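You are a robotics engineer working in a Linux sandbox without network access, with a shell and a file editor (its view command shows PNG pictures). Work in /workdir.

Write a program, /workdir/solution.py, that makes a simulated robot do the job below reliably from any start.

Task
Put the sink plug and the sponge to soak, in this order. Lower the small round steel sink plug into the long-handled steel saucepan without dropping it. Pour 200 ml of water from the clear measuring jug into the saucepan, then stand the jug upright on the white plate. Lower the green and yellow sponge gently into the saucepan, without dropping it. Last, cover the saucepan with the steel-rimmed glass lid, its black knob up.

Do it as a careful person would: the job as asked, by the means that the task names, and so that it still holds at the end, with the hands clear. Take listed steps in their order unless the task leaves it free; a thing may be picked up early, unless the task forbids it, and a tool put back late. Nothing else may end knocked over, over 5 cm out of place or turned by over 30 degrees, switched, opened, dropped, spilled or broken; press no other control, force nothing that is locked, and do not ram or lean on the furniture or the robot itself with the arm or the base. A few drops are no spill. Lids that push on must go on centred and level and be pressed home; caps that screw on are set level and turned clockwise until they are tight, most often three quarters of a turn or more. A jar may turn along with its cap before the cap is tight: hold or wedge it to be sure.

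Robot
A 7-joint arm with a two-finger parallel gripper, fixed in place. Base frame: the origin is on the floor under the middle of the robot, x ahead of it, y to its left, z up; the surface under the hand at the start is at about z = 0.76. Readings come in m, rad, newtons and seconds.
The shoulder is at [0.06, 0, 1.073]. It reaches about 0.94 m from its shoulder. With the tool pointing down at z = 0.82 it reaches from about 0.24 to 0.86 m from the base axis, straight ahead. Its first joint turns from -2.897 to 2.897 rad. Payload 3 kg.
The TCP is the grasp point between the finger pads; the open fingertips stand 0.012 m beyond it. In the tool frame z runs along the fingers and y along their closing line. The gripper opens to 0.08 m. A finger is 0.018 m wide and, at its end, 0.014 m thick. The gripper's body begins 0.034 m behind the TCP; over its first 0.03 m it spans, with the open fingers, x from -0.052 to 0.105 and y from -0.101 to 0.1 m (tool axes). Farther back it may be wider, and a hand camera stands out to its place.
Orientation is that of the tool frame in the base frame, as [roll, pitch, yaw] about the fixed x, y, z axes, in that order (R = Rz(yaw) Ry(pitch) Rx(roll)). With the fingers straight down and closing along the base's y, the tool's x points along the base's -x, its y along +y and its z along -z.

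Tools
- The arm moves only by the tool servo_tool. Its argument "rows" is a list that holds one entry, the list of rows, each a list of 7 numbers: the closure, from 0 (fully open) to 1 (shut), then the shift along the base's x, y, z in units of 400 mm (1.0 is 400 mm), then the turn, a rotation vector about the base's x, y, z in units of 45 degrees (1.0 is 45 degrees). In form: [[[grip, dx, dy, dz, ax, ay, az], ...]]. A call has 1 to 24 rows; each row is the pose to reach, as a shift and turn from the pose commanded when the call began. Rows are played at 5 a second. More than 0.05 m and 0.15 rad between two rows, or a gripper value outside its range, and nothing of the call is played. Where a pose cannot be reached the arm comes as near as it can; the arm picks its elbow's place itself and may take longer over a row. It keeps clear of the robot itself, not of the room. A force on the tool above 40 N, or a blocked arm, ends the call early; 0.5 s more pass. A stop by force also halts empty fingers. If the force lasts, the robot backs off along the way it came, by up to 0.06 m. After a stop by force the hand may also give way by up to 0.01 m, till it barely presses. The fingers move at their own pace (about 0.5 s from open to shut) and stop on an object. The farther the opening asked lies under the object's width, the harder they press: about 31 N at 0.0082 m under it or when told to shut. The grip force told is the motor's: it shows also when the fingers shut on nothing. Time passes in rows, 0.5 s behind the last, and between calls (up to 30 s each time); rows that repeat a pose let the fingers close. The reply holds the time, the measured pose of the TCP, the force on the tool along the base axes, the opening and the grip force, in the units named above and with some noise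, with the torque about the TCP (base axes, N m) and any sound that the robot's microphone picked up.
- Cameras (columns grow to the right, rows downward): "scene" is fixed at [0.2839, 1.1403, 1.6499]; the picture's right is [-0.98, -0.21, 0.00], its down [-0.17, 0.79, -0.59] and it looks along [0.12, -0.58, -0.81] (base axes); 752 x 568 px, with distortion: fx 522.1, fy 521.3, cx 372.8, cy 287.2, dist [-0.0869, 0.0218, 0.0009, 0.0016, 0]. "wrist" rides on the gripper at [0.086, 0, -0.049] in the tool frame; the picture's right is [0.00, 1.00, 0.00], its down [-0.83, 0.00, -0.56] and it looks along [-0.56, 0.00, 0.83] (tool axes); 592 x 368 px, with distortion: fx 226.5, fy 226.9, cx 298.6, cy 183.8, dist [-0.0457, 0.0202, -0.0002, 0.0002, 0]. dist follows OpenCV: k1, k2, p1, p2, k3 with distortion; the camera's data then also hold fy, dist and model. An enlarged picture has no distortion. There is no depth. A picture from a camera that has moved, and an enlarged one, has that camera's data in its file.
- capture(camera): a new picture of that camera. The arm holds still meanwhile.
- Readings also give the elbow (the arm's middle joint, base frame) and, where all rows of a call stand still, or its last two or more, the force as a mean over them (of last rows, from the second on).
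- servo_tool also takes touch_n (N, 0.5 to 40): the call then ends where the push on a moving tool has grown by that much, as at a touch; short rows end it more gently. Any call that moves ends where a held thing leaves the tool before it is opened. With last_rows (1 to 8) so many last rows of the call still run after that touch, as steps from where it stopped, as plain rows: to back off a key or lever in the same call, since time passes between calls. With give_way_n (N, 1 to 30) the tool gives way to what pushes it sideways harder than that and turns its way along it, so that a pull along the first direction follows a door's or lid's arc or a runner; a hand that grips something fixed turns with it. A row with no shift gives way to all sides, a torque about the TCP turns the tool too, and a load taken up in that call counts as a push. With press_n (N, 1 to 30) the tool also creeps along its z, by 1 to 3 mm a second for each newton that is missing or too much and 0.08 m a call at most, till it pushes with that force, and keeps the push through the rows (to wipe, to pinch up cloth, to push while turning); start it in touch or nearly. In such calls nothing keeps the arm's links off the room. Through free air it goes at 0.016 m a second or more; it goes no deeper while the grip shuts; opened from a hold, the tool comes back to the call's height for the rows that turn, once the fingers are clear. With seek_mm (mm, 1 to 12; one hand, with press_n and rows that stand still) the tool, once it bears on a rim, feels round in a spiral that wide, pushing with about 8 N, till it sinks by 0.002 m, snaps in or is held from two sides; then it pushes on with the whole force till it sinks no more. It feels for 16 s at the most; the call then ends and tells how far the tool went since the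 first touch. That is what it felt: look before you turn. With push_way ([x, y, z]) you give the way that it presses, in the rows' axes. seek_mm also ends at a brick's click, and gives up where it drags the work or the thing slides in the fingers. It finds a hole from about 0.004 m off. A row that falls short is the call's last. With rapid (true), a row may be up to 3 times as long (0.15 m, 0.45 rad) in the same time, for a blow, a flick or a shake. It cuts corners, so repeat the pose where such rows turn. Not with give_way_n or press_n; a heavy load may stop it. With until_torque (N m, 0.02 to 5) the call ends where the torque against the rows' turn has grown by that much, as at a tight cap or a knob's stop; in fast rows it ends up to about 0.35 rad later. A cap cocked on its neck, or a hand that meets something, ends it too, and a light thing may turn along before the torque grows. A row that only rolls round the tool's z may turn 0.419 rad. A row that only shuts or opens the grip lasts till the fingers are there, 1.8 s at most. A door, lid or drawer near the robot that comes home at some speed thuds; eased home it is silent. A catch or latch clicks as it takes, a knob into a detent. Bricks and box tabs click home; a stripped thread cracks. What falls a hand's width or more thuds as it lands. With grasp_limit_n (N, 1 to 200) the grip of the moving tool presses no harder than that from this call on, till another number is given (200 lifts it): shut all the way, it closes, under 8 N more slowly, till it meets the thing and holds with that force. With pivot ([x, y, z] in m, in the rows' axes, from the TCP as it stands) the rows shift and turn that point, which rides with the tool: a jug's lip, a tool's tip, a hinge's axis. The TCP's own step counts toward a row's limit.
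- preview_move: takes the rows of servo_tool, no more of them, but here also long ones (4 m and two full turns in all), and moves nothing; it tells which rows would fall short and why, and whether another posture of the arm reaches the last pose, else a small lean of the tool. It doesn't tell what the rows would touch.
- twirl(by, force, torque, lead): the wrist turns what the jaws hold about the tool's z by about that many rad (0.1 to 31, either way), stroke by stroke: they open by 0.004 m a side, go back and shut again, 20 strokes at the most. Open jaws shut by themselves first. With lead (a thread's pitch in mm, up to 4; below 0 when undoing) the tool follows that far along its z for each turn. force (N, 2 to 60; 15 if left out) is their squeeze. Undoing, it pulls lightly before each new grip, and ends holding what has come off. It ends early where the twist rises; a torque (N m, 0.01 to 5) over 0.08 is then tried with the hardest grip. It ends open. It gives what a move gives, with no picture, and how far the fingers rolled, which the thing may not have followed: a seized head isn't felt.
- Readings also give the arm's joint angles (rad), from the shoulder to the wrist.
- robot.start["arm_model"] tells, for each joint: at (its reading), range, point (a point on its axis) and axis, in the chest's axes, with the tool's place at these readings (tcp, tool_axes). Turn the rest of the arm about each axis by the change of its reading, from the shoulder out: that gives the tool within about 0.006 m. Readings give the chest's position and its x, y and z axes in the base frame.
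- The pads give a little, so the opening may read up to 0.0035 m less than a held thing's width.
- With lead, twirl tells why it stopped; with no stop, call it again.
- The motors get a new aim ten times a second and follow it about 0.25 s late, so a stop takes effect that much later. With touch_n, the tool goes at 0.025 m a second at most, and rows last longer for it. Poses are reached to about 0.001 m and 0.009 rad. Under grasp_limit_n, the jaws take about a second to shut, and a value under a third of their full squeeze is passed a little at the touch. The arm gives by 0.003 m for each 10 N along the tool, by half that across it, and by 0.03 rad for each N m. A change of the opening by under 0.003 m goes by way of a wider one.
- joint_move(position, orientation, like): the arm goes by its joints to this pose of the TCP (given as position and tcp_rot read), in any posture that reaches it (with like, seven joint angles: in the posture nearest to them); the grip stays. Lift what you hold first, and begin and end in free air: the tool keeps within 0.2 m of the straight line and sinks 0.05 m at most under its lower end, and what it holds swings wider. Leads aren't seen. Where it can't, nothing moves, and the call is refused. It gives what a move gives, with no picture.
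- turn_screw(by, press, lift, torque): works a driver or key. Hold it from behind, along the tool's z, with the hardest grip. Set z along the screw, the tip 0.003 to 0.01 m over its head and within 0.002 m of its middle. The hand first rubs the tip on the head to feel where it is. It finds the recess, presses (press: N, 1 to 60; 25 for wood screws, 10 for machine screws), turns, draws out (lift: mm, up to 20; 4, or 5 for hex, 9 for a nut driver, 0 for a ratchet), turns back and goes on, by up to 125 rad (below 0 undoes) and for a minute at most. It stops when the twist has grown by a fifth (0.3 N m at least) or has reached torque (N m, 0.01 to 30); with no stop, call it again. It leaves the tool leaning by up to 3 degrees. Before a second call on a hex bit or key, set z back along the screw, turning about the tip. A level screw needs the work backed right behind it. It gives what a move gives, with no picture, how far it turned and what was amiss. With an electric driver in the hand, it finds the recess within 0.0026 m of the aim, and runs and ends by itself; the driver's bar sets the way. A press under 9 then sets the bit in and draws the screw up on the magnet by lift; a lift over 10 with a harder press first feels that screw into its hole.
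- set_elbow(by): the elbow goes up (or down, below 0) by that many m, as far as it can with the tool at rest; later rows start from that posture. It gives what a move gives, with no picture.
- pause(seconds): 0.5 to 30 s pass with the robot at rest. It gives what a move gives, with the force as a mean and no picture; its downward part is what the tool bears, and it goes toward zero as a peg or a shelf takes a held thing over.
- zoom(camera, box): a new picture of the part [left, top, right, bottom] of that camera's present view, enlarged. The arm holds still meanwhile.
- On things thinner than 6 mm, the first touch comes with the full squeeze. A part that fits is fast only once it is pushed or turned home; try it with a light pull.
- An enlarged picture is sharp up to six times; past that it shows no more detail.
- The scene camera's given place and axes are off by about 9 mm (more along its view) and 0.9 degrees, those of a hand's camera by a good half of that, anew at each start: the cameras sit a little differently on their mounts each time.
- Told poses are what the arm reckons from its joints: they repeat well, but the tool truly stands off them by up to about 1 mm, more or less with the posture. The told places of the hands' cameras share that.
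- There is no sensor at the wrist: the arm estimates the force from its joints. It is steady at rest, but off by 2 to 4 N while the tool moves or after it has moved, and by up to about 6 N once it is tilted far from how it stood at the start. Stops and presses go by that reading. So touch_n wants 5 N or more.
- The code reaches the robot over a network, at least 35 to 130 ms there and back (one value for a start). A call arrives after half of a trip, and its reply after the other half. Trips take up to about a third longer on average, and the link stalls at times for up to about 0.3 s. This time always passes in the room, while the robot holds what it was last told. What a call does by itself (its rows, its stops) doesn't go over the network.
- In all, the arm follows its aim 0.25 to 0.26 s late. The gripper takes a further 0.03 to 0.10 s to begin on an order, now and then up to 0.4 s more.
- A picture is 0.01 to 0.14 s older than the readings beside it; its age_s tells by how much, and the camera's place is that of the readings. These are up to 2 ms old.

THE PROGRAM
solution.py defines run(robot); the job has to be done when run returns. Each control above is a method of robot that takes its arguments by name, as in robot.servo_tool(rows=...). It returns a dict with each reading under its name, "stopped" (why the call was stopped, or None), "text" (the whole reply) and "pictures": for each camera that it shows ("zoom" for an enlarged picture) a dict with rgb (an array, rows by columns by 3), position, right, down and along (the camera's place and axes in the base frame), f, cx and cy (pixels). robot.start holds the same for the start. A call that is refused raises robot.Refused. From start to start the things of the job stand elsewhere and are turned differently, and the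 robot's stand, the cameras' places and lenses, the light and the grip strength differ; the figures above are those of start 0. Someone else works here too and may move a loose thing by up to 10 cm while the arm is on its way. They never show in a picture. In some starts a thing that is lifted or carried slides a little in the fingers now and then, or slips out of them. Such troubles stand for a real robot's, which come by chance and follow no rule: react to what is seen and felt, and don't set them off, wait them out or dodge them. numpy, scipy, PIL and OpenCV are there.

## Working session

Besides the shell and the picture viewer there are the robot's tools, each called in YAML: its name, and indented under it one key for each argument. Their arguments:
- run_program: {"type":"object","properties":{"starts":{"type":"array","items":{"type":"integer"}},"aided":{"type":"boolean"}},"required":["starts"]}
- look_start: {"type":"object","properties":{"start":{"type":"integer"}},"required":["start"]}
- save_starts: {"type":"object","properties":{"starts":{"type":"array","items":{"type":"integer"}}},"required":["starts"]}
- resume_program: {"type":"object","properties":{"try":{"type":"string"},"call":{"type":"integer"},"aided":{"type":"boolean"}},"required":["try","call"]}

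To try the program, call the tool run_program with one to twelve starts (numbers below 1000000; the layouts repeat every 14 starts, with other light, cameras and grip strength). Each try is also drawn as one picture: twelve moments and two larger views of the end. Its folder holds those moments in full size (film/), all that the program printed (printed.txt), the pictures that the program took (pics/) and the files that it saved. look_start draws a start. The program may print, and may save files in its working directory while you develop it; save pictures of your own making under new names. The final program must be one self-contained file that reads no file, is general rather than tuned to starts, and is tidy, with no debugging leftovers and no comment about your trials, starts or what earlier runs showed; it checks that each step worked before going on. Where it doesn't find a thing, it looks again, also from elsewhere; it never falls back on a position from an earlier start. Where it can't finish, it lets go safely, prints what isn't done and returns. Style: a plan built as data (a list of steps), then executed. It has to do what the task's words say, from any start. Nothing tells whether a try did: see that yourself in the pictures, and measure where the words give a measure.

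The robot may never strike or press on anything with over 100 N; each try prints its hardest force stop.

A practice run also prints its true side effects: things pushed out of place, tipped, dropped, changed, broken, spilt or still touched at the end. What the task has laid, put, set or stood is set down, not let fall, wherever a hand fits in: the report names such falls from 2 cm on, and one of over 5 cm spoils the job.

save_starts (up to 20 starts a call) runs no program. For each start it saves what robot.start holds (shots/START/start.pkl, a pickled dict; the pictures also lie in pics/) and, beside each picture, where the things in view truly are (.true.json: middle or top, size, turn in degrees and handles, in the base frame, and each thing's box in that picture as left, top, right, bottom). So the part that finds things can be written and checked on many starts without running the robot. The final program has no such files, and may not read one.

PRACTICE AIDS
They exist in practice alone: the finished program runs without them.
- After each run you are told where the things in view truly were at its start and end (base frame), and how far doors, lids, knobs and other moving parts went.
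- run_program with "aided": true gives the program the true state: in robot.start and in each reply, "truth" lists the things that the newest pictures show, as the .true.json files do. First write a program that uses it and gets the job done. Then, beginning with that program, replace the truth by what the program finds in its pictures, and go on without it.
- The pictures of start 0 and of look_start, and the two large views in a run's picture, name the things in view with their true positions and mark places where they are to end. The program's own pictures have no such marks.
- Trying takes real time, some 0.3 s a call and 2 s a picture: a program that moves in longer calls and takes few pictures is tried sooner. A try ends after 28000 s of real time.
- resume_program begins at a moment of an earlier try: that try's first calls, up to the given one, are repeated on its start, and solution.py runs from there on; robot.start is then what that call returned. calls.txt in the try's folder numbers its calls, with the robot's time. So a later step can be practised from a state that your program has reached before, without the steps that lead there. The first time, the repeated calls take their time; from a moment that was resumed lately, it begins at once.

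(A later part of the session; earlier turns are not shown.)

```bash
cd /workdir && cat src/c_vision.py
```

```text
# ---------------------------------------------------------------- pictures

BLOOM = 0.28  # pixels by which bright things look larger than they are


class Shot:
    """A picture, its camera (with the mounting error, shared by all its pictures) and what hides parts of it."""

    def __init__(self, picture, error):
        self.picture, self.error = picture, error
        self.rgb = cv2.GaussianBlur(picture["rgb"].astype(np.float32), (0, 0), 0.8) + 8
        red, green, blue = np.moveaxis(self.rgb, -1, 0)
        self.channels = {"light": (green + blue) / 2, "green": green - red, "yellow": green - blue}
        self.brightness = cv2.GaussianBlur(self.channels["light"], (0, 0), 2.5)
        self.clear = np.ones(red.shape, np.float32)
        self.axes = np.column_stack([picture["right"], picture["down"], picture["along"]])

    def project(self, points):
        picture = self.picture
        local = ((points - picture["position"]) @ self.axes - self.error[:3]) @ turn(self.error[3:])[:3, :3]
        depth = np.maximum(local[..., 2], 0.005)
        x, y = np.clip(local[..., 0] / depth, -3, 3), np.clip(local[..., 1] / depth, -3, 3)
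        k1, k2, p1, p2, _ = picture.get("dist", np.zeros(5))
        r2 = x * x + y * y
        swell = 1 + k1 * r2 + k2 * r2 * r2
        x, y = (x * swell + 2 * p1 * x * y + p2 * (r2 + 2 * x * x),
                y * swell + 2 * p2 * x * y + p1 * (r2 + 2 * y * y))
        return np.stack([picture["cx"] + picture["f"] * x, picture["cy"] + picture.get("fy", picture["f"]) * y], -1)

    def hide(self, points):
        cv2.fillConvexPoly(self.clear, cv2.convexHull(np.round(self.project(points)).astype(np.int32)), 0)

    @cached_property
    def colours(self):
        """How well each pixel has each colour, from 0 to 1; brightness counts against the brown table."""
        red, green, blue = np.moveaxis(np.log(self.rgb), -1, 0)
        light, green, yellow = np.log(self.channels["light"]), green - red, green - blue
        brown = (green < -0.12) & (yellow < 0.3)
        light -= np.median(light[brown]) if brown.mean() > 0.03 else np.percentile(light, 10)
        grey = np.clip(2 - 6 * np.hypot(green, yellow), 0, 1)
        measures = {"steel": grey * (light - 0.1) / 0.5, "white": grey * (light - 0.7) / 0.7,
                    "clear": grey * np.minimum(light + 0.1, 2.0 - light) / 0.3, "dark": (1.1 - light) / 0.5,
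                    "cream": np.minimum((light - 0.5) / 0.5, (0.4 - yellow) / 0.1),
                    "green": np.minimum(green - 0.15, yellow + 0.05) / 0.15,
                    "yellow": np.minimum(yellow - 0.4, green + 0.45) / 0.2}
        return {name: np.clip(measure, 0, 1) for name, measure in measures.items()}

    def response(self, edge, pose, offsets):
        """Contrast across each piece of an edge at these pixel offsets, with its places, normals and visibility."""
        ends = self.project(carry(pose, edge.points))
        middle, along = (ends[..., 1:, :] + ends[..., :-1, :]) / 2, np.diff(ends, axis=-2)
        normal = along[..., ::-1] * [-1, 1] / (np.linalg.norm(along, axis=-1, keepdims=True) + 1e-9)

        def across(extra):
            at = middle[..., None, :] + (offsets + extra)[:, None] * normal[..., None, :]
            return np.mean([sample(self.channels[edge.channel], at + share * along[..., None, :])
                            for share in (-0.375, -0.125, 0.125, 0.375)], 0)

        if edge.kind == "ridge":
            contrast = 2 * across(0.0) - across(-2.5) - across(2.5)
        else:
            contrast = across(-1.2) - across(1.2)
        contrast /= edge.contrast * sample(self.brightness, middle)[..., None]
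        seen = sample(self.clear, middle, "constant") > 0.99
        return abs(contrast) if edge.kind == "any" else contrast, middle, normal, seen


def sample(image, pixels, mode="nearest"):
    return map_coordinates(image, [pixels[..., 1], pixels[..., 0]], order=1, mode=mode)


def support(pairs, poses, slack=0.7):
    """The share of these edges that the pictures bear out, at one pose or at each of a stack."""
    found = visible = pieces = 0
    for shot, edge in pairs:
        contrast, _, _, seen = shot.response(edge, poses, np.array([-slack, 0, slack]))
        strength = contrast.max(-1)
        found = found + (np.tanh(strength) / (1 + (strength / 8) ** 4) * seen).sum(-1)
        visible, pieces = visible + seen.sum(-1), pieces + seen.shape[-1]
    return found / np.maximum(visible, 0.3 * pieces)


def likeness(shot, shape, grid):
    """For each place of a square grid on the table: the evidence that the thing stands there, and its weight."""
    cell = grid[0, 1, 0] - grid[0, 0, 0]
    span = np.arange(-round(0.1 / cell), round(0.1 / cell) + 1) * cell
    spoke = span + 1j * span[:, None]
    radius, outward = abs(spoke), np.exp(1j * np.angle(spoke))

    def from_above(height, *images):
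        pixels = shot.project(grid + height * Z).astype(np.float32)
        return [cv2.remap(image, pixels, None, cv2.INTER_LINEAR) for image in (shot.clear, *images)]

    def gather(image, kernel):
        return cv2.filter2D(image.astype(np.float32), -1, kernel.astype(np.float32), borderType=cv2.BORDER_CONSTANT)

    evidence, weight = [], []
    for ring in shape.rings:
        clear, image, brightness = from_above(ring.points[0, 2], shot.channels[ring.channel], shot.brightness)
        dy, dx = np.gradient(cv2.GaussianBlur(image, (0, 0), 0.8))
        if ring.kind == "any":
            field, wanted = (dx + 1j * dy) ** 2 / (np.hypot(dx, dy) + 1e-6), outward ** 2
        elif ring.kind == "ridge":
            (dxy, dxx), dyy = np.gradient(dx), np.gradient(dy, axis=0)
            field, wanted = dyy - dxx - 2j * dxy, outward ** 2
        else:
            field, wanted = -dx - 1j * dy, outward * np.sign(ring.points[1, 1])
        field = field / np.hypot(abs(field), 0.25 * ring.contrast * (brightness + 1)) * clear
        band = np.exp(-((radius - np.hypot(*ring.points[0, :2])) / cell) ** 2)
        band /= band.sum()
        evidence.append(sum(gather(part(field ** power), band * part(wanted ** power)) / 2
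                            for part in (np.real, np.imag) for power in (1, 3)))
        weight.append(gather(clear, band))
    for colour, inner, outer, height in shape.patches:
        clear, image = from_above(height, shot.colours[colour])
        band = (radius >= inner) & (radius <= outer)
        evidence.append(gather(image * clear, 0.5 * band / band.sum()))
        weight.append(gather(clear, 0.5 * band / band.sum()))
    whole = len(shape.rings) + 0.5 * len(shape.patches)
    return sum(evidence) / whole, sum(weight) / whole


def candidates(shots, shape, around, reach, count=6):
    """The likeliest places for a thing within reach of a point."""
    span = np.arange(-reach - 0.1, reach + 0.1, 0.002)
    grid = around + np.stack([*np.meshgrid(span, span), np.zeros((len(span), len(span)))], -1)
    evidence, weight = np.sum([likeness(shot, shape, grid) for shot in shots], 0)
    score = evidence / np.maximum(weight, 0.3 + 0.3 * len(shots)) * (np.hypot(span, span[:, None]) < reach)
    peaks = (score == maximum_filter(score, 15)) & (score > max(0.1, 0.6 * score.max()))
    return grid[peaks][np.argsort(-score[peaks])[:count]]


def trace(shot, edge, pose, width):
    """Where the pieces of an edge really show, within width pixels of where the pose puts them."""
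    offsets = np.arange(-width, width + 0.01, 0.5)
    contrast, middle, normal, seen = shot.response(edge, pose, offsets)
    best = (contrast * (1 - 0.4 * (offsets / width) ** 2)).argmax(1)
    inner = np.clip(best, 1, len(offsets) - 2)
    before, peak, after = (contrast[np.arange(len(best)), inner + step] for step in (-1, 0, 1))
    offset = offsets[inner] + np.clip((after - before) / np.maximum(2 * peak - before - after, 1e-6), -2, 2) / 4
    weight = seen * (best == inner) * np.clip(2 * peak - 0.5, 0, 1)
    return middle + offset[:, None] * normal, normal * weight[:, None]


def miss(shot, edge, pose, pixels, normal):
    """By how many pixels the pieces of an edge lie beside their traced places."""
    ends = shot.project(carry(pose, edge.points))
    return (((ends[1:] + ends[:-1]) / 2 - pixels) * normal).sum(1)


def fit(sightings, spread, widths):
    """Find the numbers, each expected within its spread, that lay sightings(numbers) on the edges in the pictures."""
    numbers = np.zeros(len(spread))
    for width in widths:
        traced = [trace(shot, edge, pose, width) for shot, edge, pose in sightings(numbers)]

        def misses(values):
            return np.concatenate([values / spread, *(miss(*seen, *at) for seen, at in zip(sightings(values), traced))])

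        numbers = least_squares(misses, numbers, x_scale=spread, loss="soft_l1", f_scale=0.5, max_nfev=12).x
    return numbers


def settle(shots, edges, pose, widths=(5, 3, 2)):
    """Slide and turn an upright thing until its edges lie on those in the pictures."""
    def moved(numbers):
        return pose @ standing(numbers, numbers[2], 0.0)

    return moved(fit(lambda numbers: product(shots, edges, [moved(numbers)]),
                     np.array([0.01, 0.01, 0.05]), widths))


def silhouette(shot, shape, pose):
    points = np.concatenate([ring.points for ring in shape.rings])
    hull = cv2.convexHull(shot.project(carry(pose, points)).astype(np.float32), clockwise=True, returnPoints=False)
    return faint(polyline(points[[*hull[:, 0], hull[0, 0]]], 60), "step")


def quality(shots, shape, pose, turn_known=False):
    """From 0 to 1: how well the pictures show all features of a thing at this pose."""
    scores = [support(product(shots, [ring]), pose) for ring in shape.rings]
    if shape.marks and not (turn_known and shape.rings):
        scores.append(support(product(shots, shape.marks), pose))
    for colour, inner, outer, height in shape.patches:
        points = carry(pose, np.concatenate([circle(radius, height) for radius in np.linspace(inner, outer, 5)[1:]]))
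        seen = np.array([sample(shot.clear, shot.project(points), "constant") for shot in shots])
        found = np.array([sample(shot.colours[colour], shot.project(points)) for shot in shots])
        scores.append(((found * seen).sum() + 4) / (seen.sum() + 10))
    if shape.clear:
        scores.append(support([(shot, silhouette(shot, shape, pose)) for shot in shots], pose))
    return (np.mean(scores) + min(scores)) / 2


def search(shots, shape, around, reach, trust=0.0):
    """The pose within reach of a given one at which the pictures show a thing, or None.

    Trust counts in favour of the given pose itself.
    """
    options = [(shape.sure, None)]
    if trust:
        pose = settle(shots, shape.edges, around)
        options.append((quality(shots, shape, pose, turn_known=True) + trust, pose))
    for spot in candidates(shots, shape, place(around), reach):
        pose = settle(shots, shape.rings, shift(spot))
        if shape.marks:
            turned = np.array([pose @ turn(yaw * DEG * Z) for yaw in np.arange(0, 360, 1.5)])
            pose = settle(shots, shape.edges, turned[support(product(shots, shape.marks), turned, 1.5).argmax()])
        options.append((quality(shots, shape, pose), pose))
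    return max(options, key=lambda option: option[0])[1]


def read_level(shot, jug):
    """The millilitres in the standing jug, from its floor up to the water's edge, or None unless both show."""
    x, y, _ = shot.picture["position"] - place(jug)
    facing = standing(place(jug), np.arctan2(y, x), jug[2, 3])
    poses = np.array([facing @ shift(*offset, 0) for offset in lattice(*[np.arange(-0.003, 0.003, 0.0002)] * 2)])
    feet = support(product([shot], JUG_FOOT), poses, 0.0)
    pose, levels = poses[feet.argmax()], np.arange(0.02, 0.125, 0.0002)
    tops = [support(product([shot], water_edges(level)), pose, 0.0) for level in levels]
    if min(feet.max(), max(tops)) < 0.42:
        return None
    level = levels[np.argmax(tops)]
    *_, rise = fit(lambda by: product([shot], JUG_FOOT + water_edges(level + by[2]), [pose @ shift(*by[:2], 0)]),
                   np.full(3, 0.005), (3, 2))
    return upright_ml(level + rise - MENISCUS)


def calibrate(errors, views, pads):
    """Correct the cameras' mounting errors till all views of things and of the finger pads agree.

    A view is (shot, name, the pose seen in it), a pad is (shot, edge, the tool's pose). Gives the things' poses.
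    """
    first = {name: pose for _, name, pose in views}
    traced = [(shot, edge, pose, None, *trace(shot, edge, pose, 50)) for shot, edge, pose in pads]
    for shot, name, pose in views:
        pose = standing(place(pose), yaw_of(first[name]))
        traced += [(shot, ring, first[name], name, *trace(shot, ring, pose, 3)) for ring in SHAPES[name].rings]
    spread = np.r_[np.repeat([0.004, 0.007, 0.008, 0.012], 3), 0.05, [0.1] * 2 * len(first)]

    def adopt(values):
        errors["wrist"][:], errors["scene"][:] = values[:6], values[6:12]
        return dict(zip(first, (shift(*move, 0) for move in values[13:].reshape(-1, 2))))

    def misses(values):
        moves, parts = adopt(values), [values / spread]
        for shot, edge, pose, name, pixels, normal in traced:
            bloom = (BLOOM + values[12] * (shot.error is errors["wrist"])) * np.linalg.norm(normal, axis=1)
            parts.append(miss(shot, edge, moves[name] @ pose if name else pose, pixels, normal) + bloom)
        return np.concatenate(parts)

    numbers = least_squares(misses, np.zeros(len(spread)), x_scale=spread, loss="soft_l1").x
    numbers = least_squares(misses, numbers, x_scale=spread, loss="cauchy", f_scale=0.7).x
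    return {name: move @ first[name] for name, move in adopt(numbers).items()}
```

```bash
cd /workdir && cat src/d_arm.py src/e_eyes.py
```

```text
# ---------------------------------------------------------------- the arm

HOVER = TABLE + 0.24  # from here up the empty hand may move freely
CARRY = TABLE + 0.165  # the underside of a carried thing passes over all that stands on the table
GENTLY = {"speed": 0.13, "spin": 0.45}


class Setback(Exception):
    """A step did not go as planned."""


def pointing(yaw=0.0, lean=0.0):
    """The tool pointing down with its camera on the side of this yaw, and leaning over to that side."""
    return turn(yaw * Z) @ turn(lean * Y) @ turn(np.pi * X)


def at_height(pose, z):
    return shift(0, 0, z - pose[2, 3]) @ pose


class Chain:
    """The arm's kinematics, for many postures at once."""

    def __init__(self, start):
        model, chest = start["arm_model"], np.array(start["chest position"])
        self.rest, self.tcp = np.array(model["at"]), model["tcp"] + chest
        self.points, self.axes = model["point"] + chest, np.array(model["axis"])
        self.tool = Rotation.from_matrix(np.transpose(model["tool_axes"])).as_matrix()
        self.low, self.high = (np.array(model["range"]) + [0.06, -0.06]).T
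        self.low[3] = 0.68  # short of the stretched elbow

    def forward(self, joints):
        """The tool's places and axes, and those of the joints."""
        rotation, offset, points, axes = np.tile(np.eye(3), (len(joints), 1, 1)), 0, [], []
        for point, axis, angles in zip(self.points, self.axes, (joints - self.rest).T):
            points.append(rotation @ point + offset)
            axes.append(rotation @ axis)
            rotation = rotation @ Rotation.from_rotvec(angles[:, None] * axis).as_matrix()
            offset = points[-1] - rotation @ point
        return rotation @ self.tcp + offset, rotation @ self.tool, np.stack(points, 1), np.stack(axes, 1)

    def bearing(self, points):
        away = points - self.points[0]
        return np.arctan2(away[..., 1], away[..., 0])

    def twist(self, poses):
        """How far the hand is turned against the arm, counted within the last joint's range."""
        angle = np.arctan2(poses[..., 1, 1], poses[..., 0, 1]) - np.pi / 2 - self.bearing(place(poses))
        return (angle + 125 * DEG) % (2 * np.pi) - 125 * DEG

    def solve(self, poses):
        """Elbow-up postures for these poses, and by how much each falls short."""
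        joints = np.tile([0, 0.3, 0, 1.8, 0, 1.0, 0], (len(poses), 1))
        joints[:, 0], joints[:, 6] = self.bearing(place(poses)), -self.twist(poses)
        for _ in range(30):
            joints = np.clip(joints, self.low, self.high)
            tcp, rotation, points, axes = self.forward(joints)
            error = np.c_[place(poses) - tcp, 0.3 * rotvec(poses[:, :3, :3] @ rotation.swapaxes(1, 2))]
            jacobian = np.concatenate([np.cross(axes, tcp[:, None] - points), 0.3 * axes], 2)
            ease = np.tile([1, 1, 0.3, 1, 1, 1, 1], (len(poses), 1))[..., None]
            for _ in range(2):
                moving = jacobian * ease
                step = (ease * moving @ np.linalg.solve(moving.swapaxes(1, 2) @ moving + 1e-4 * np.eye(6),
                                                        error[..., None]))[..., 0]
                ease[(joints <= self.low) & (step < 0) | (joints >= self.high) & (step > 0)] = 0
            joints = joints + step / np.maximum(1, abs(step).max(1, keepdims=True) / 0.3)
        return np.clip(joints, self.low, self.high), np.linalg.norm(error, axis=1)

    def strain(self, poses):
        """0 for an easy pose, about 1 for one at a joint's limit, and far more for one out of reach."""
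        joints, short = self.solve(poses.reshape(-1, 4, 4))
        room = np.minimum(joints - self.low, self.high - joints).min(1)
        return (np.clip(1 - room / 0.35, 0, 1) + 1000 * short).reshape(poses.shape[:-2])


class Arm:
    """Moves of the tool, each reckoned from where the tool was last measured."""

    def __init__(self, robot):
        self.robot, self.reading, self.chain = robot, robot.start, Chain(robot.start)
        self.opening = 0.08

    @property
    def pose(self):
        return shift(self.reading["position"]) @ turn(Rotation.from_euler("xyz", self.reading["tcp_rot"]).as_rotvec())

    @property
    def width(self):
        return self.reading["grip_width"]

    def play(self, poses, **options):
        """Pass through these poses, five a second; give the reason if the move was stopped."""
        here = self.pose
        rows = [[1 - self.opening / 0.08, *(place(pose) - place(here)) / 0.4,
                 *rotvec(pose[:3, :3] @ here[:3, :3].T) / (45 * DEG)] for pose in poses]
        self.reading = self.robot.servo_tool(rows=[np.array(rows).tolist()], **options)
        return self.reading["stopped"]

    def glide(self, *goals, speed=0.22, spin=0.7, touch=None):
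        """Ease through these poses at no more than this speed and spin; tell whether a touch ended the move."""
        path = [self.pose, *goals]
        seconds = np.cumsum([0, *(max(np.divide(gap(*leg), (speed, spin))) + 1e-6 for leg in zip(path, goals))])
        calls = int(seconds[-1] // 3) + 1
        ticks = np.linspace(0, 1, int(7.5 * seconds[-1] / calls) + 3)[1:]
        for call in range(calls):
            shares = np.interp((call + ticks ** 2 * (3 - 2 * ticks)) / calls * seconds[-1], seconds, range(len(path)))
            legs = np.minimum(shares.astype(int), len(goals) - 1)
            stop = self.play([blend(path[leg], path[leg + 1], share - leg) for leg, share in zip(legs, shares)],
                             **({"touch_n": touch} if touch else {}))
            if stop and touch and "left the tool" not in stop:
                return True
            if stop:
                raise Setback(stop)
        distance, angle = gap(self.pose, goals[-1])
        if distance > 0.008 or angle > 0.06:
            raise Setback("the arm did not reach its goal")
        return False

    def swing(self, goal, **pace):
        """Glide to a pose, turning the hand the way round that the last joint allows."""
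        here, twist, bearing = self.pose, self.chain.twist, self.chain.bearing
        angle = twist(goal) + bearing(place(goal)) - twist(here) - bearing(place(here))

        def turned(pose, by):
            return shift(place(pose)) @ turn(by * Z) @ shift(-place(pose)) @ pose

        self.glide(blend(turned(here, angle / 2), turned(goal, -angle / 2), 0.5), goal, **pace)

    def jump(self, goal):
        """Take the empty hand to a pose in free air, in a fresh elbow-up posture."""
        try:
            self.reading = self.robot.joint_move(
                position=place(goal).tolist(), like=self.chain.solve(goal[None])[0][0].tolist(),
                orientation=Rotation.from_matrix(goal[:3, :3]).as_euler("xyz").tolist())
        except self.robot.Refused:
            self.swing(goal)
        if self.reading["stopped"]:
            raise Setback(self.reading["stopped"])

    def rise(self, height):
        if self.pose[2, 3] < height - 0.005:
            self.glide(at_height(self.pose, height), **GENTLY)

    def pause(self, seconds):
        self.reading = self.robot.pause(seconds=seconds)

    def open(self, opening):
        self.opening = opening
        self.play([self.pose] * 3)

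    def shut(self, squeeze):
        self.opening = 0.0
        self.play([self.pose] * 12, grasp_limit_n=squeeze)

    def outline(self):
        """Clouds of points, each round one part of the arm."""
        joints = self.chain.forward(np.array([self.reading["joint angles"]]))[2][0]
        spine = [joints[0] - 0.33 * Z, *joints[[0, 2, 3, 5]], *carry(self.pose, np.outer([-0.24, -0.15], Z))]
        ball = lattice(*[(-1, -0.4, 0.4, 1)] * 3)
        ball *= 0.065 / np.linalg.norm(ball, axis=1, keepdims=True)
        return [carry(self.pose, HAND), carry(self.pose, HAND_CAMERA),
                *(np.r_[ball + first, ball + second] for first, second in zip(spine, spine[1:]))]


# ---------------------------------------------------------------- what the robot knows of the table

CAMERAS = ("wrist", "scene")


class Eyes:
    """Takes pictures and keeps track of where the things stand and how one sits in the hand."""

    def __init__(self, robot, arm):
        self.robot, self.arm = robot, arm
        self.errors = {camera: np.zeros(6) for camera in CAMERAS}
        self.where, self.held, self.seat = {}, None, None
        self.first = {camera: self.prepare(camera, robot.start["pictures"][camera]) for camera in CAMERAS}
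        self.first_pose = arm.pose
        scene = self.first["scene"].picture
        self.focus = standing(scene["position"] + scene["along"] * (TABLE - scene["position"][2]) / scene["along"][2])

    def prepare(self, camera, picture, target=None):
        """A shot in which all is marked that may hide the target."""
        shot, tool = Shot(picture, self.errors[camera]), self.arm.pose
        hiding = [carry(tool, finger(self.arm.width, side)) for side in (1, -1)]
        if camera == "scene":
            hiding += self.arm.outline()
        if self.held == "lid" and target != "lid":
            rim = carry(tool @ self.seat, np.stack([circle(0.074, 0.0), circle(0.074, 0.012), circle(0.094, 0.01)], 1))
            hiding += [np.r_[first, second] for first, second in zip(rim, rim[1:])]
        elif self.held not in (None, "jug", target):
            hiding.append(carry(tool @ self.seat, bulk(self.held)))
        if target in self.where:
            distance = {name: apart(pose, shift(picture["position"])) for name, pose in self.where.items()}
            hiding += [carry(self.where[name], bulk(name)) for name in ("saucepan", "jar", "grinder")
                       if distance.get(name, np.inf) < distance[target] - 0.07]
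        for points in hiding:
            shot.hide(points)
        return shot

    def capture(self, camera, target=None):
        return self.prepare(camera, self.robot.capture(camera=camera)["pictures"][camera], target)

    def pose_of(self, name):
        return self.arm.pose @ self.seat if name == self.held else self.where[name]

    @property
    def free_height(self):
        """The tool's height from which it and what it holds pass over all that stands on the table."""
        return CARRY + self.arm.pose[2, 3] - self.pose_of(self.held)[2, 3] if self.held else HOVER

    def zoom(self, camera, *names):
        """An enlarged picture of these things."""
        back = self.first_pose @ np.linalg.inv(self.arm.pose) if camera == "wrist" else np.eye(4)
        points = np.concatenate([carry(back @ self.pose_of(name), bulk(name)) for name in names])
        pixels = self.first[camera].project(points)
        size, margin = np.flip(self.first[camera].clear.shape), 0.15 * np.ptp(pixels, axis=0).max()
        low = np.clip(pixels.min(0) - margin, 0, size - 60)
        box = np.r_[low, np.clip(pixels.max(0) + margin, low + 60, size)].astype(int).tolist()
        return self.prepare(camera, self.robot.zoom(camera=camera, box=box)["pictures"]["zoom"], self.held)

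    def tour(self, focus):
        """Take the hand from one view of this place to the next; a full hand only makes way for the cameras."""
        arm, bearing = self.arm, self.arm.chain.bearing(place(focus))
        arm.rise(max(self.free_height, HOVER))
        if self.held:
            start = arm.pose
            for side in (180, 110, -110):
                arm.glide(shift(0.13 * heading(bearing + side * DEG) + 0.06 * Z) @ start, **GENTLY)
                yield
            return
        for facing, dip, *offset in (0, 65, -0.22, 0), (-60, 68, -0.14, 0.22), (80, 68, -0.08, -0.24), (150, 85, -0.1, 0):
            pose = (standing(place(focus), bearing) @ shift(*offset, 0.5)
                    @ pointing((facing + 180) * DEG, CAMERA_DIP - dip * DEG) @ shift(-CAMERA))
            while arm.chain.strain(pose) > 2 and np.hypot(*place(pose)[:2]) > 0.5:
                pose = shift(-0.05 * heading(arm.chain.bearing(place(pose)))) @ pose
            while np.hypot(*place(pose)[:2]) < 0.33:
                pose = shift(0.05 * heading(bearing)) @ pose
            arm.jump(pose)
            yield

    def survey(self):
        """Look over the table from three sides, bring the cameras into agreement and find the things."""
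        shots, pads, views = list(self.first.values()), [], []
        if "saucepan" in self.where or any(self.spot("saucepan", [shot], self.focus, 0.4) for shot in shots[::-1]):
            self.focus = self.where["saucepan"]
        self.where.clear()
        for _ in islice(self.tour(self.focus), 3):
            shots.append(self.capture("wrist"))
            pads += product([Shot(shots[-1].picture, self.errors["wrist"])], pad_edges(self.arm.width), [self.arm.pose])
        for name in ("saucepan", "plate", "lid", "plug", "jar", "grinder"):
            found = [(shot, name, search([shot], SHAPES[name], self.focus, 0.6)) for shot in shots]
            found = [view for view in found if view[2] is not None]
            agreeing = ([view for view in found if apart(view[2], pose) < 0.06] for *_, pose in found)
            views += max(agreeing, key=len, default=[])
        calibrate(self.errors, views, pads)
        for name in SHAPES:
            self.spot(name, shots, self.focus, 0.6)

    def spot(self, name, shots, around, reach, trust=0.0, shapes=SHAPES):
        """Note where these pictures show a thing; tell whether they do."""
        pose = search(shots, shapes[name], around, reach, trust)
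        if pose is not None:
            self.where[name] = pose
        return pose is not None

    def glance(self, name, trust):
        """Look from here whether a thing is still about where it was."""
        shots = [self.capture(camera, name) for camera in CAMERAS]
        return any(self.spot(name, some, self.where[name], 0.14, trust) for some in (shots, shots[:1], shots[1:]))

    def find(self, name, trust=0.05):
        """Look for a thing from here, then from elsewhere."""
        if name in self.where and self.glance(name, trust):
            return self.where[name]
        around = standing(place(self.where.get(name, self.focus)))
        for _ in self.tour(around):
            shots = [self.capture(camera) for camera in CAMERAS]
            if any(self.spot(name, shots, around, reach) for reach in (0.2, 0.6)):
                return self.where[name]
        raise Setback(f"the {name} is not to be seen")

    def find_placed(self, name, target, height):
        """Look whether a thing rests at this height on its target, about where it was let go."""
        expected = at_height(self.where[name], height)
        return any(self.spot(name, [self.zoom("wrist", name, target)], expected, 0.06, 0.05, PLACED)
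                   for _ in chain([None], self.tour(expected)))

    def gauge(self):
        """The millilitres in the standing jug, as seen from here or else from elsewhere."""
        for _ in chain([None], self.tour(self.where["jug"])):
            for camera in CAMERAS:
                if ml := read_level(self.zoom(camera, "jug"), self.where["jug"]):
                    return ml
        raise Setback("the water's level is not to be seen")

    def sight_held(self):
        """Measure how the jug or the lid now sits in the fingers."""
        tool = self.arm.pose
        pairs = [pair for camera, edges in HELD[self.held].items()
                 for pair in product([self.zoom(camera, self.held)], edges)]
        swung = np.array([turn(angle * DEG * Y) @ self.seat for angle in np.arange(-12, 12, 0.25)])
        seat = swung[support(pairs, tool @ swung, 2.0).argmax()]

        def moved(numbers):
            return shift(numbers[:3]) @ turn(numbers[3:]) @ seat

        seat = moved(fit(lambda numbers: [(*pair, tool @ moved(numbers)) for pair in pairs],
                         np.array([0.0001, 0.0001, 0.00002, 0.02, 0.04, 0.02]), (10, 5, 3)))
        if support(pairs, tool @ seat) > 0.45:
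            self.seat = seat

    def read_tilt(self):
        """The tilt of the pouring jug as the waterline on its floor shows it, else as it sits in the hand."""
        pose = self.pose_of("jug")
        shot, tilts = self.zoom("wrist", "jug"), tilt_of(pose) + np.arange(-1.8, 1.8, 0.05) * DEG
        line = faint(polyline([(0, -0.04, JUG_FLOOR), (0, 0.04, JUG_FLOOR)], 16), "step")
        contrast = shot.response(line, np.array([pose @ shift(waterline(tilt) * X) for tilt in tilts]), np.zeros(1))[0]
        scores = np.median(contrast[..., 0], axis=1)
        return tilts[scores.argmax()] if scores.max() > 0.55 else tilt_of(pose)
```

```bash
cd /workdir && cat src/f_job.py; cat dev/hook.py
```

```text
# ---------------------------------------------------------------- the job

POUR_ML = 200
ATTEMPTS = 8
YAWS = np.arange(0, 360, 10) * DEG


class Grasp(NamedTuple):
    opening: float
    squeeze: float  # newtons at most
    widths: tuple  # between which the jaws hold the thing
    entry: float = 0.0  # how far the fingers come in along the thing's x


GRASPS = {"plug": Grasp(0.044, 200, (0.008, 0.024)), "jug": Grasp(0.044, 200, (0.017, 0.026), 0.006),
          "sponge": Grasp(0.08, 6, (0.025, 0.062)), "lid": Grasp(0.066, 200, (0.025, 0.044))}
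NEEDED = ("saucepan", "plate", *GRASPS)


def jug_grip(lean):
    """The handle's top pinched with the fingertips braced against the wall, so that the jug cannot swivel."""
    return shift(0.0555 + 0.0105 * np.cos(lean) + 0.009 * np.sin(lean), 0, 0.127) @ pointing(0, lean)


def pouring(pan, yaw, tilt):
    """The jug at this tilt with its lip over the saucepan, as low as its belly allows."""
    height = PAN_RIM + np.interp(tilt / DEG, (0, 30, 50, 58, 70), (0.217, 0.115, 0.057, 0.045, 0.035))
    return standing(place(pan), yaw) @ shift(0.033, 0, height) @ turn(-tilt * Y) @ shift(-JUG_LIP)


def pours(pan, seat):
    """The tool's ways of tipping the jug, from each side of the saucepan."""
    return [[pouring(pan, yaw, tilt * DEG) @ np.linalg.inv(seat) for tilt in (0, 30, 50, 76)] for yaw in YAWS]


def descents(target, height, seat):
    """The tool's ways of lowering a thing, level, onto the middle of another."""
    return [[standing(place(target), yaw, z) @ np.linalg.inv(seat) for z in (CARRY, TABLE + height)] for yaw in YAWS]


class Job:
    """The steps of the job and their checks. Each step can be begun anew after a setback."""

    def __init__(self, robot):
        self.arm = Arm(robot)
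        self.eyes = Eyes(robot, self.arm)
        self.taken_from = self.full_ml = self.left_ml = None
        self.offsets = {}  # of the placed things from the middles of their targets

    def cost(self, options, opening, ignore=(), target=None, load=None):
        """How hard each option (a row of tool poses) is for the arm, and how near it comes to other things."""
        options = np.array(options)
        hand = carry(options, np.r_[HAND, HAND_CAMERA, finger(opening, 1), finger(opening, -1)])
        points = hand if load is None else np.concatenate([hand, carry(options, load)], 2)
        others = np.concatenate([posts(name, pose)[1 if name == target else 0:]
                                 for name, pose in self.eyes.where.items() if name not in ignore])
        offsets = points[..., None, :] - others[:, :3]
        room = np.maximum(np.hypot(offsets[..., 0], offsets[..., 1]) - others[:, 3], offsets[..., 2]).min((1, 2, 3))
        return self.arm.chain.strain(options).max(1) + np.interp(room, (-0.1, 0.003, 0.012, 0.03), (100, 5, 1, 0))

    def choose(self, options, costs):
        """The index of the cheapest option, with a small liking for those that need little turning."""
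        twist = self.arm.chain.twist
        costs = costs + 0.1 * abs(twist(np.array(options)[:, 0]) - twist(self.arm.pose))
        if costs.min() > 8:
            raise Setback("there is no safe way for the hand")
        return costs.argmin()

    def holds(self, name):
        low, high = GRASPS[name].widths
        return low < self.arm.width < high and self.arm.reading["finger_force"] > 1.2

    def check_hold(self):
        if not self.holds(self.eyes.held):
            raise Setback(f"the {self.eyes.held} left the tool")

    def confirm(self, name, trust):
        """Look whether a thing is still at its place, if need be from elsewhere; give the little that it is off."""
        arm, here, old = self.arm, self.arm.pose, self.eyes.where[name]
        new = self.eyes.find(name, trust)
        period = {"jug": 2 * np.pi, "sponge": np.pi}.get(name, 1e-9)
        angle = (yaw_of(new) - yaw_of(old) + period / 2) % period - period / 2
        if apart(new, old) > 0.007 or abs(angle) > 0.15:
            raise Setback(f"the {name} is not where the hand went")
        if gap(here, arm.pose)[0] > 0.005:
            arm.swing(at_height(here, self.eyes.free_height), **GENTLY)
            arm.glide(here, **GENTLY)
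        return shift(place(new)) @ turn(angle * Z) @ shift(-place(old))

    def watch(self, name):
        """Glance at a thing just under the hand, which may hide it, in case it is being moved."""
        old = self.eyes.where[name]
        if self.eyes.glance(name, 0.15) and apart(self.eyes.where[name], old) > 0.01:
            raise Setback(f"the {name} is no longer under the hand")
        self.eyes.where[name] = old

    def hover(self, name, grips, dislikes):
        """Take the hand over a thing for the best of these grips (tool poses in its frame); give the tool's goal."""
        pose = self.eyes.where[name]
        options = [[pose @ grip, at_height(pose @ grip, HOVER)] for grip in grips]
        goal, above = options[self.choose(options, self.cost(options, GRASPS[name].opening, [name]) + dislikes)]
        self.arm.jump(above)
        return self.confirm(name, 0.05) @ goal

    def pick(self, name, grips, dislikes):
        """Take a thing by the best of these grips, and lift it."""
        arm, eyes, grasp = self.arm, self.eyes, GRASPS[name]
        if eyes.held == name:
            return
        goal, pose = self.hover(name, grips, dislikes), eyes.where[name]
        arm.opening, back = grasp.opening, shift(grasp.entry * pose[:3, 0])
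        arm.glide(at_height(back @ goal, HOVER - 0.03), shift(0.04 * Z) @ back @ goal)
        self.confirm(name, 0.15)
        if arm.glide(back @ goal, goal, touch=12):
            arm.glide(back @ arm.pose)
            raise Setback(f"the fingers met something on their way to the {name}")
        arm.shut(grasp.squeeze)
        if not self.holds(name):
            arm.open(grasp.opening)
            arm.glide(back @ arm.pose)
            raise Setback(f"the fingers missed the {name}")
        del eyes.where[name]
        eyes.held, eyes.seat, self.taken_from = name, np.linalg.inv(arm.pose) @ pose, pose
        free = shift(0.012 * Z - 1.5 * place(back)) @ goal
        arm.glide(free, at_height(free, eyes.free_height), **GENTLY)
        self.check_hold()

    def bring(self, target, ways, ignore=(), **pace):
        """Carry what is held to the start of the best of ways(the target's pose); give that way's index."""
        arm, eyes = self.arm, self.eyes
        options, load = ways(eyes.where[target]), carry(eyes.seat, bulk(eyes.held))
        index = self.choose(options, self.cost(options, arm.width + 0.02, ignore, target, load))
        arm.swing(options[index][0], **pace)
        self.check_hold()
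        self.confirm(target, 0.05)
        return index

    def set_down(self, goal, target=None):
        """Lower what is held till it is felt to stand at this pose."""
        arm, goal = self.arm, goal @ np.linalg.inv(self.eyes.seat)
        arm.glide(shift(0.025 * Z) @ goal, speed=0.1, spin=0.4)
        if target:
            self.watch(target)
        for _ in range(3):
            arm.glide(shift(-0.012 * Z) @ goal, speed=0.012, touch=6)
            if arm.pose[2, 3] < goal[2, 3] + 0.004:
                break

    def release(self, opening):
        eyes, pose = self.eyes, self.arm.pose @ self.eyes.seat
        eyes.where[eyes.held], eyes.held = standing(place(pose), yaw_of(pose)), None
        self.arm.open(opening)

    def get_clear(self):
        """Note if a thing has left the fingers, and raise the hand over all that stands on the table."""
        arm, eyes = self.arm, self.eyes
        if eyes.held:
            arm.pause(2)
            if not self.holds(eyes.held):
                self.release(0.03)
        arm.rise(eyes.free_height)

    def let_go(self):
        """Put what is held back where it was taken from."""
        if self.eyes.held:
            self.arm.swing(at_height(self.taken_from, CARRY) @ np.linalg.inv(self.eyes.seat), **GENTLY)
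            self.set_down(self.taken_from)
            self.release(min(GRASPS[self.eyes.held].opening + 0.01, 0.08))
        self.arm.rise(HOVER + 0.1)

    def survey(self):
        self.eyes.survey()
        for name in NEEDED:
            if name not in self.eyes.where:
                self.eyes.find(name)

    def put_plug(self):
        """The hand is wider than the saucepan, so it dips in at one side, rolled so that one end of it goes in too."""
        arm, eyes = self.arm, self.eyes
        choices = lattice(YAWS, np.array([0, -15, 15]) * DEG)
        self.pick("plug", [shift(0.026 * Z) @ pointing(*choice) for choice in choices], 8 * abs(choices[:, 1]))

        def dips(pan):
            rolled = pointing() @ turn(-16 * DEG * X) @ turn(3 * DEG * Y)
            return [[standing(place(pan), yaw) @ shift(0, -aside, z) @ rolled
                     for aside, z in ((0.034, CARRY - TABLE + 0.03), (0.034, 0.09), (0.038, 0.07), (0.038, 0.044))]
                    for yaw in YAWS]

        index = self.bring("saucepan", dips)
        above, rim, inside, floor = dips(eyes.where["saucepan"])[index]
        arm.glide(above, rim, speed=0.1)
        self.watch("saucepan")
        arm.glide(inside, shift(-0.002 * Z) @ floor, speed=0.02, touch=7)
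        if arm.pose[2, 3] > floor[2, 3] + 0.008:
            raise Setback("the hand does not get down into the saucepan")
        self.release(0.03)
        arm.glide(inside, rim, speed=0.05)

    def jug_grips(self):
        """The grips on the jug, and how ill the lean of each suits the saucepan and the plate."""
        where, leans, dislikes = self.eyes.where, np.array([10, 16, 22, 28, 34]) * DEG, []
        for seat in (np.linalg.inv(jug_grip(lean)) for lean in leans):
            ways = {"saucepan": pours(where["saucepan"], seat), "plate": descents(where["plate"], PLATE_WELL, seat)}
            dislikes.append(sum(self.cost(ways[target], 0.044, ["jug"], target, carry(seat, bulk("jug"))).min()
                                for target in ways))
        return [jug_grip(lean) for lean in leans], dislikes + leans - min(dislikes)

    def gauge(self):
        self.hover("jug", *self.jug_grips())
        self.full_ml = self.left_ml = self.eyes.gauge()
        print(f"The jug holds about {self.full_ml:.0f} ml.")

    def take_jug(self):
        self.pick("jug", *self.jug_grips())
        self.eyes.sight_held()

    def pour(self):
        """Tip the jug just so far that it keeps all but the wanted amount."""
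        arm, eyes = self.arm, self.eyes

        def tip(goal, spin):
            tilts = np.linspace(tilt_of(eyes.pose_of("jug")), goal, 12)[1:]
            arm.glide(*(pouring(pan, yaw, tilt) @ np.linalg.inv(eyes.seat) for tilt in tilts), speed=0.13, spin=spin)

        self.take_jug()
        yaw = YAWS[self.bring("saucepan", lambda pan: pours(pan, eyes.seat), **GENTLY)]
        pan = eyes.where["saucepan"]
        last = tilt_leaving(self.full_ml - POUR_ML)
        try:
            shown = tilt_leaving(self.left_ml) - 7 * DEG
            tip(shown, 0.4)
            eyes.sight_held()
            self.watch("saucepan")
            for _ in range(5):
                tip(tilt_of(eyes.pose_of("jug")) + 0.8 * (last - shown), 0.12)
                arm.pause(3)
                eyes.sight_held()
                shown = eyes.read_tilt()
                self.left_ml = min(self.left_ml, tilted_ml(shown))
                if self.has_poured(5):
                    break
        finally:
            tip(0, 0.4)
        print(f"Poured about {self.full_ml - self.left_ml:.0f} ml.")

    def stand_jug(self):
        arm, eyes = self.arm, self.eyes
        self.take_jug()
        yaw = YAWS[self.bring("plate", lambda plate: descents(plate, PLATE_WELL, eyes.seat), **GENTLY)]
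        self.set_down(standing(place(eyes.where["plate"]), yaw, TABLE + PLATE_WELL), "plate")
        self.release(0.055)
        arm.glide(shift(0.005 * heading(yaw)) @ arm.pose)

    def put_sponge(self):
        """Taken slantwise by one end, the sponge reaches the floor beside the plug while the hand stays over the rim."""
        arm, eyes = self.arm, self.eyes
        choices = lattice((0, np.pi), (0, np.pi), (1, 0.5, 0))
        grips = [turn(end * Z) @ shift(0.028 * slant, 0, 0.029) @ pointing(0, 22 * DEG * slant) @ turn(flip * Z)
                 for end, flip, slant in choices]
        self.pick("sponge", grips, 2 * (1 - choices[:, 2]))

        def dips(pan):
            x, y, _ = -self.offsets["plug"]
            side = np.arctan2(y, x)
            return [[standing(place(pan) + 0.008 * heading(side), z=z) @ pointing(side + angle * DEG)
                     @ shift(-0.8 * eyes.seat[0, 3] * X) for z in (HOVER, TABLE + PAN_RIM - 0.032)]
                    for angle in (90, -90, 75, -75, 105, -105)]

        index = self.bring("saucepan", dips, ["plug"])
        above, floor = dips(eyes.where["saucepan"])[index]
        arm.glide(above, shift(0.02 * Z) @ floor, speed=0.1)
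        self.watch("saucepan")
        arm.glide(floor, speed=0.02, touch=7)
        self.release(0.072)

    def put_lid(self):
        eyes = self.eyes
        choices = lattice(YAWS, np.array([0, 10, 20, 30]) * DEG)
        self.pick("lid", [shift(0.05 * Z) @ pointing(*choice) for choice in choices], 2 * choices[:, 1])
        yaw = YAWS[self.bring("saucepan", lambda pan: descents(pan, LID_SEAT, eyes.seat), ["saucepan"])]
        eyes.sight_held()
        self.set_down(standing(place(eyes.where["saucepan"]), yaw, TABLE + LID_SEAT), "saucepan")
        self.release(0.066)

    def knows(self, *names):
        return all(name in self.eyes.where for name in names)

    def knows_level(self):
        return self.full_ml is not None

    def has_poured(self, slack):
        return self.full_ml - self.left_ml > POUR_ML - slack

    def is_placed(self, name, target, height, slack):
        """Look whether a thing rests at this height within slack of its target's middle."""
        eyes, where = self.eyes, self.eyes.where
        if eyes.held or apart(where[name], where[target]) > 0.1 or not eyes.find_placed(name, target, TABLE + height):
            return False
        self.offsets[name] = place(where[name]) - place(where[target])
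        return apart(where[name], where[target]) < slack

    def is_clear(self):
        return not self.eyes.held and self.arm.pose[2, 3] > HOVER + 0.09


class Step(NamedTuple):
    words: str
    action: Callable
    check: Callable
    wanted: tuple = ()


PLAN = [
    Step("find the things", Job.survey, Job.knows, NEEDED),
    Step("lower the plug into the saucepan", Job.put_plug, Job.is_placed, ("plug", "saucepan", PAN_FLOOR, 0.06)),
    Step("read the jug's level", Job.gauge, Job.knows_level),
    Step(f"pour {POUR_ML} ml into the saucepan", Job.pour, Job.has_poured, (10,)),
    Step("stand the jug on the plate", Job.stand_jug, Job.is_placed, ("jug", "plate", PLATE_WELL, 0.025)),
    Step("lower the sponge into the saucepan", Job.put_sponge, Job.is_placed, ("sponge", "saucepan", PAN_FLOOR, 0.06)),
    Step("cover the saucepan with the lid", Job.put_lid, Job.is_placed, ("lid", "saucepan", LID_SEAT, 0.006)),
    Step("take the hand away", Job.let_go, Job.is_clear),
]


def achieve(robot, job, step):
    """Work at a step till its check holds; tell whether it came to that."""
    for attempts_left in range(ATTEMPTS, -1, -1):
        try:
            job.get_clear()
            if step.check(job, *step.wanted):
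                return True
            if attempts_left:
                step.action(job)
        except (Setback, robot.Refused) as reason:
            print(f"Setback in '{step.words}': {reason}.")
    return False


def run(robot):
    job = Job(robot)
    for number, step in enumerate(PLAN):
        if not achieve(robot, job, step):
            undone = PLAN[number:-1] if achieve(robot, job, PLAN[-1]) else PLAN[number:]
            print("Not done:", "; ".join(step.words for step in undone))
            return
    print("All steps are done.")


# ======== development hook
import pickle, time, traceback
_run = run
_NAMES={'saucepan':'saucepan','plate':'side plate','lid':'saucepan lid','plug':'plug','sponge':'sponge','jug':'measuring jug','jar':'storage jar lid'}
class _Spy:
    def __init__(s,r): s.r=r; s.start=r.start; s.Refused=r.Refused; s.log=open('log.txt','w'); s.truth={t['name']:t for t in r.start.get('truth') or []}; s.n=0; s.t0=time.time(); s.shots=[]; s.held=None
    def w(s,*a): print(*a,file=s.log,flush=True)
    def __getattr__(s,name):
        def f(**kw):
            try: r=getattr(s.r,name)(**kw)
            except s.Refused as e: s.w('REFUSED',name,e); raise
            s.n+=1
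            if name in('capture','zoom'):
                for t in r.get('truth') or []:
                    o=s.truth.get(t['name'])
                    if o and t['name']!=_NAMES.get(s.held) and 'centre' in t and np.linalg.norm(np.subtract(o['centre'],t['centre']))>0.003: s.w('MOVED',t['name'],o['centre'],o.get('yaw'),'->',t['centre'],t.get('yaw'),t.get('tilt'))
                    s.truth[t['name']]=t
                    e=s.__dict__.get('eyes')
                    if e and e.held and t['name']==_NAMES[e.held]:
                        c=carry(e.seat,np.array([[{'jug':.0153}.get(e.held,0),0,SHAPES[e.held].height/2]]))[0]
                        s.w('   SEAT',e.held,np.round((carry(np.linalg.inv(e.arm.pose),np.array([t['centre']]))[0]-c)*1000,1).tolist(),'tilt',t.get('tilt'),'mine %.1f'%(tilt_of(e.pose_of(e.held))/DEG))
            else:
                extra=[l for l in r['text'].split('\n') if any(k in l for k in('reach','sound','heard','thud','clink'))]
                s.w(f"  #{s.n} {name} n={len(kw['rows'][0]) if 'rows' in kw else ''} t={r['t']} p={r['position']} rot={r['tcp_rot']} F={r['contact_force']} w={r['grip_width']} {r['finger_force']} q={np.round(r['joint angles'],2).tolist()}",r['stopped'] or '',*extra)
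            return r
        return f
def _fmt(v):
    if isinstance(v,np.ndarray) and v.shape==(4,4): return f"<{np.round(place(v),4).tolist()} yaw {yaw_of(v)/DEG:.1f} tilt {np.arccos(np.clip(v[2,2],-1,1))/DEG:.1f}>"
    if isinstance(v,tuple): return '('+', '.join(map(_fmt,v))+')'
    if isinstance(v,(float,np.floating)): return f"{v:.3f}"
    return str(v) if isinstance(v,(str,int,bool,np.bool_,np.integer,type(None))) else '.'
def run(robot):
    spy=_Spy(robot)
    def wrap(cls,name,after=None):
        old=getattr(cls,name)
        def new(self,*a,**k):
            r=old(self,*a,**k)
            spy.w(name,_fmt(a),'->',_fmt(r),after(self,a,r) if after else '',f'[{time.time()-spy.t0:.0f}s]'); return r
        setattr(cls,name,new)
    def tr(name,pose):
        t=spy.truth.get(_NAMES.get(name))
        if not t or pose is None: return ''
        c=carry(pose,np.array([[{'saucepan':.083,'jug':.0153}.get(name,0),0,{'saucepan':.0485}.get(name,SHAPES[name].height/2)]]))[0]
        return f"err {np.round((c-t['centre'])*1000,1).tolist()} true yaw {t.get('yaw')} tilt {t.get('tilt')}"
    global search, support, achieve, print
    _search,_support,_achieve,_print=search,support,achieve,print
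    def support(*a,**k):
        spy.last=_support(*a,**k); return spy.last
    def search(shots,shape,around,reach,trust=0.0):
        r=_search(shots,shape,around,reach,trust); name,kind=[(n,k) for k,T in(('',SHAPES),('PLACED',PLACED)) for n in T if T[n] is shape][0]
        spy.w('   search',name+kind,[getattr(s,'id',-1) for s in shots],trust,_fmt(r),'q=%.2f'%quality(shots,shape,around if r is None else r,trust>0),tr(name,r)); return r
    def achieve(robot,job,step):
        spy.w('STEP',step.words,f'[{time.time()-spy.t0:.0f}s]'); return _achieve(robot,job,step)
    def print(*a,**k):
        _print(*a,**k)
        if 'file' not in k: spy.w('PRINT',*a)
    _prep=Eyes.prepare
    def prep(self,camera,picture,target=None):
        s=_prep(self,camera,picture,target); s.id=len(spy.shots); d=dict(picture); rd=self.arm.reading; spy.eyes=self
        d.update(cam=camera,tag=str(target),tcp=rd['position'],rot=rd['tcp_rot'],q=rd['joint angles'],width=rd['grip_width'],truth=list(spy.truth.values()),clear=np.packbits(s.clear>0),err=s.error,held=self.held,seat=self.seat,where=dict(self.where),call=spy.n); spy.shots.append(d); spy.w('   shot',s.id,camera,target); return s
    Eyes.prepare=prep
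    _holds=Job.holds
    def holds(self,name): spy.held=name; return _holds(self,name)
    Job.holds=holds
    wrap(Eyes,'sight_held',lambda s,a,r:'%.2f '%spy.last+f'sh{len(spy.shots)-2} '+_fmt(s.arm.pose@s.seat)+' grip '+_fmt(np.linalg.inv(s.seat))+' '+tr(s.held,s.arm.pose@s.seat))
    wrap(Eyes,'survey',lambda s,a,r:str({k:np.round(v*1000,1).tolist() for k,v in s.errors.items()})+' '.join(n+' '+tr(n,p) for n,p in s.where.items()))
    wrap(Eyes,'read_tilt',lambda s,a,r:f'{r/DEG:.1f} deg {tilted_ml(r):.0f} ml')
    wrap(Job,'choose',lambda s,a,r:f"cost {a[1][r]:.2f} twist {s.arm.chain.twist(np.array(a[0][r][0]))/DEG:.0f}")
    def extra(s,a,r):
        if a[0]=='jug':
            for c in s.errors: s.zoom(c,'jug')
            return f'LEVELSHOTS {len(spy.shots)-2}'
        return ''
    wrap(Eyes,'find_placed',extra)
    try: _run(spy)
    except Exception: spy.w(traceback.format_exc()); _print(traceback.format_exc()[-600:])
    finally: pickle.dump(spy.shots,open('shots.pkl','wb'))
```

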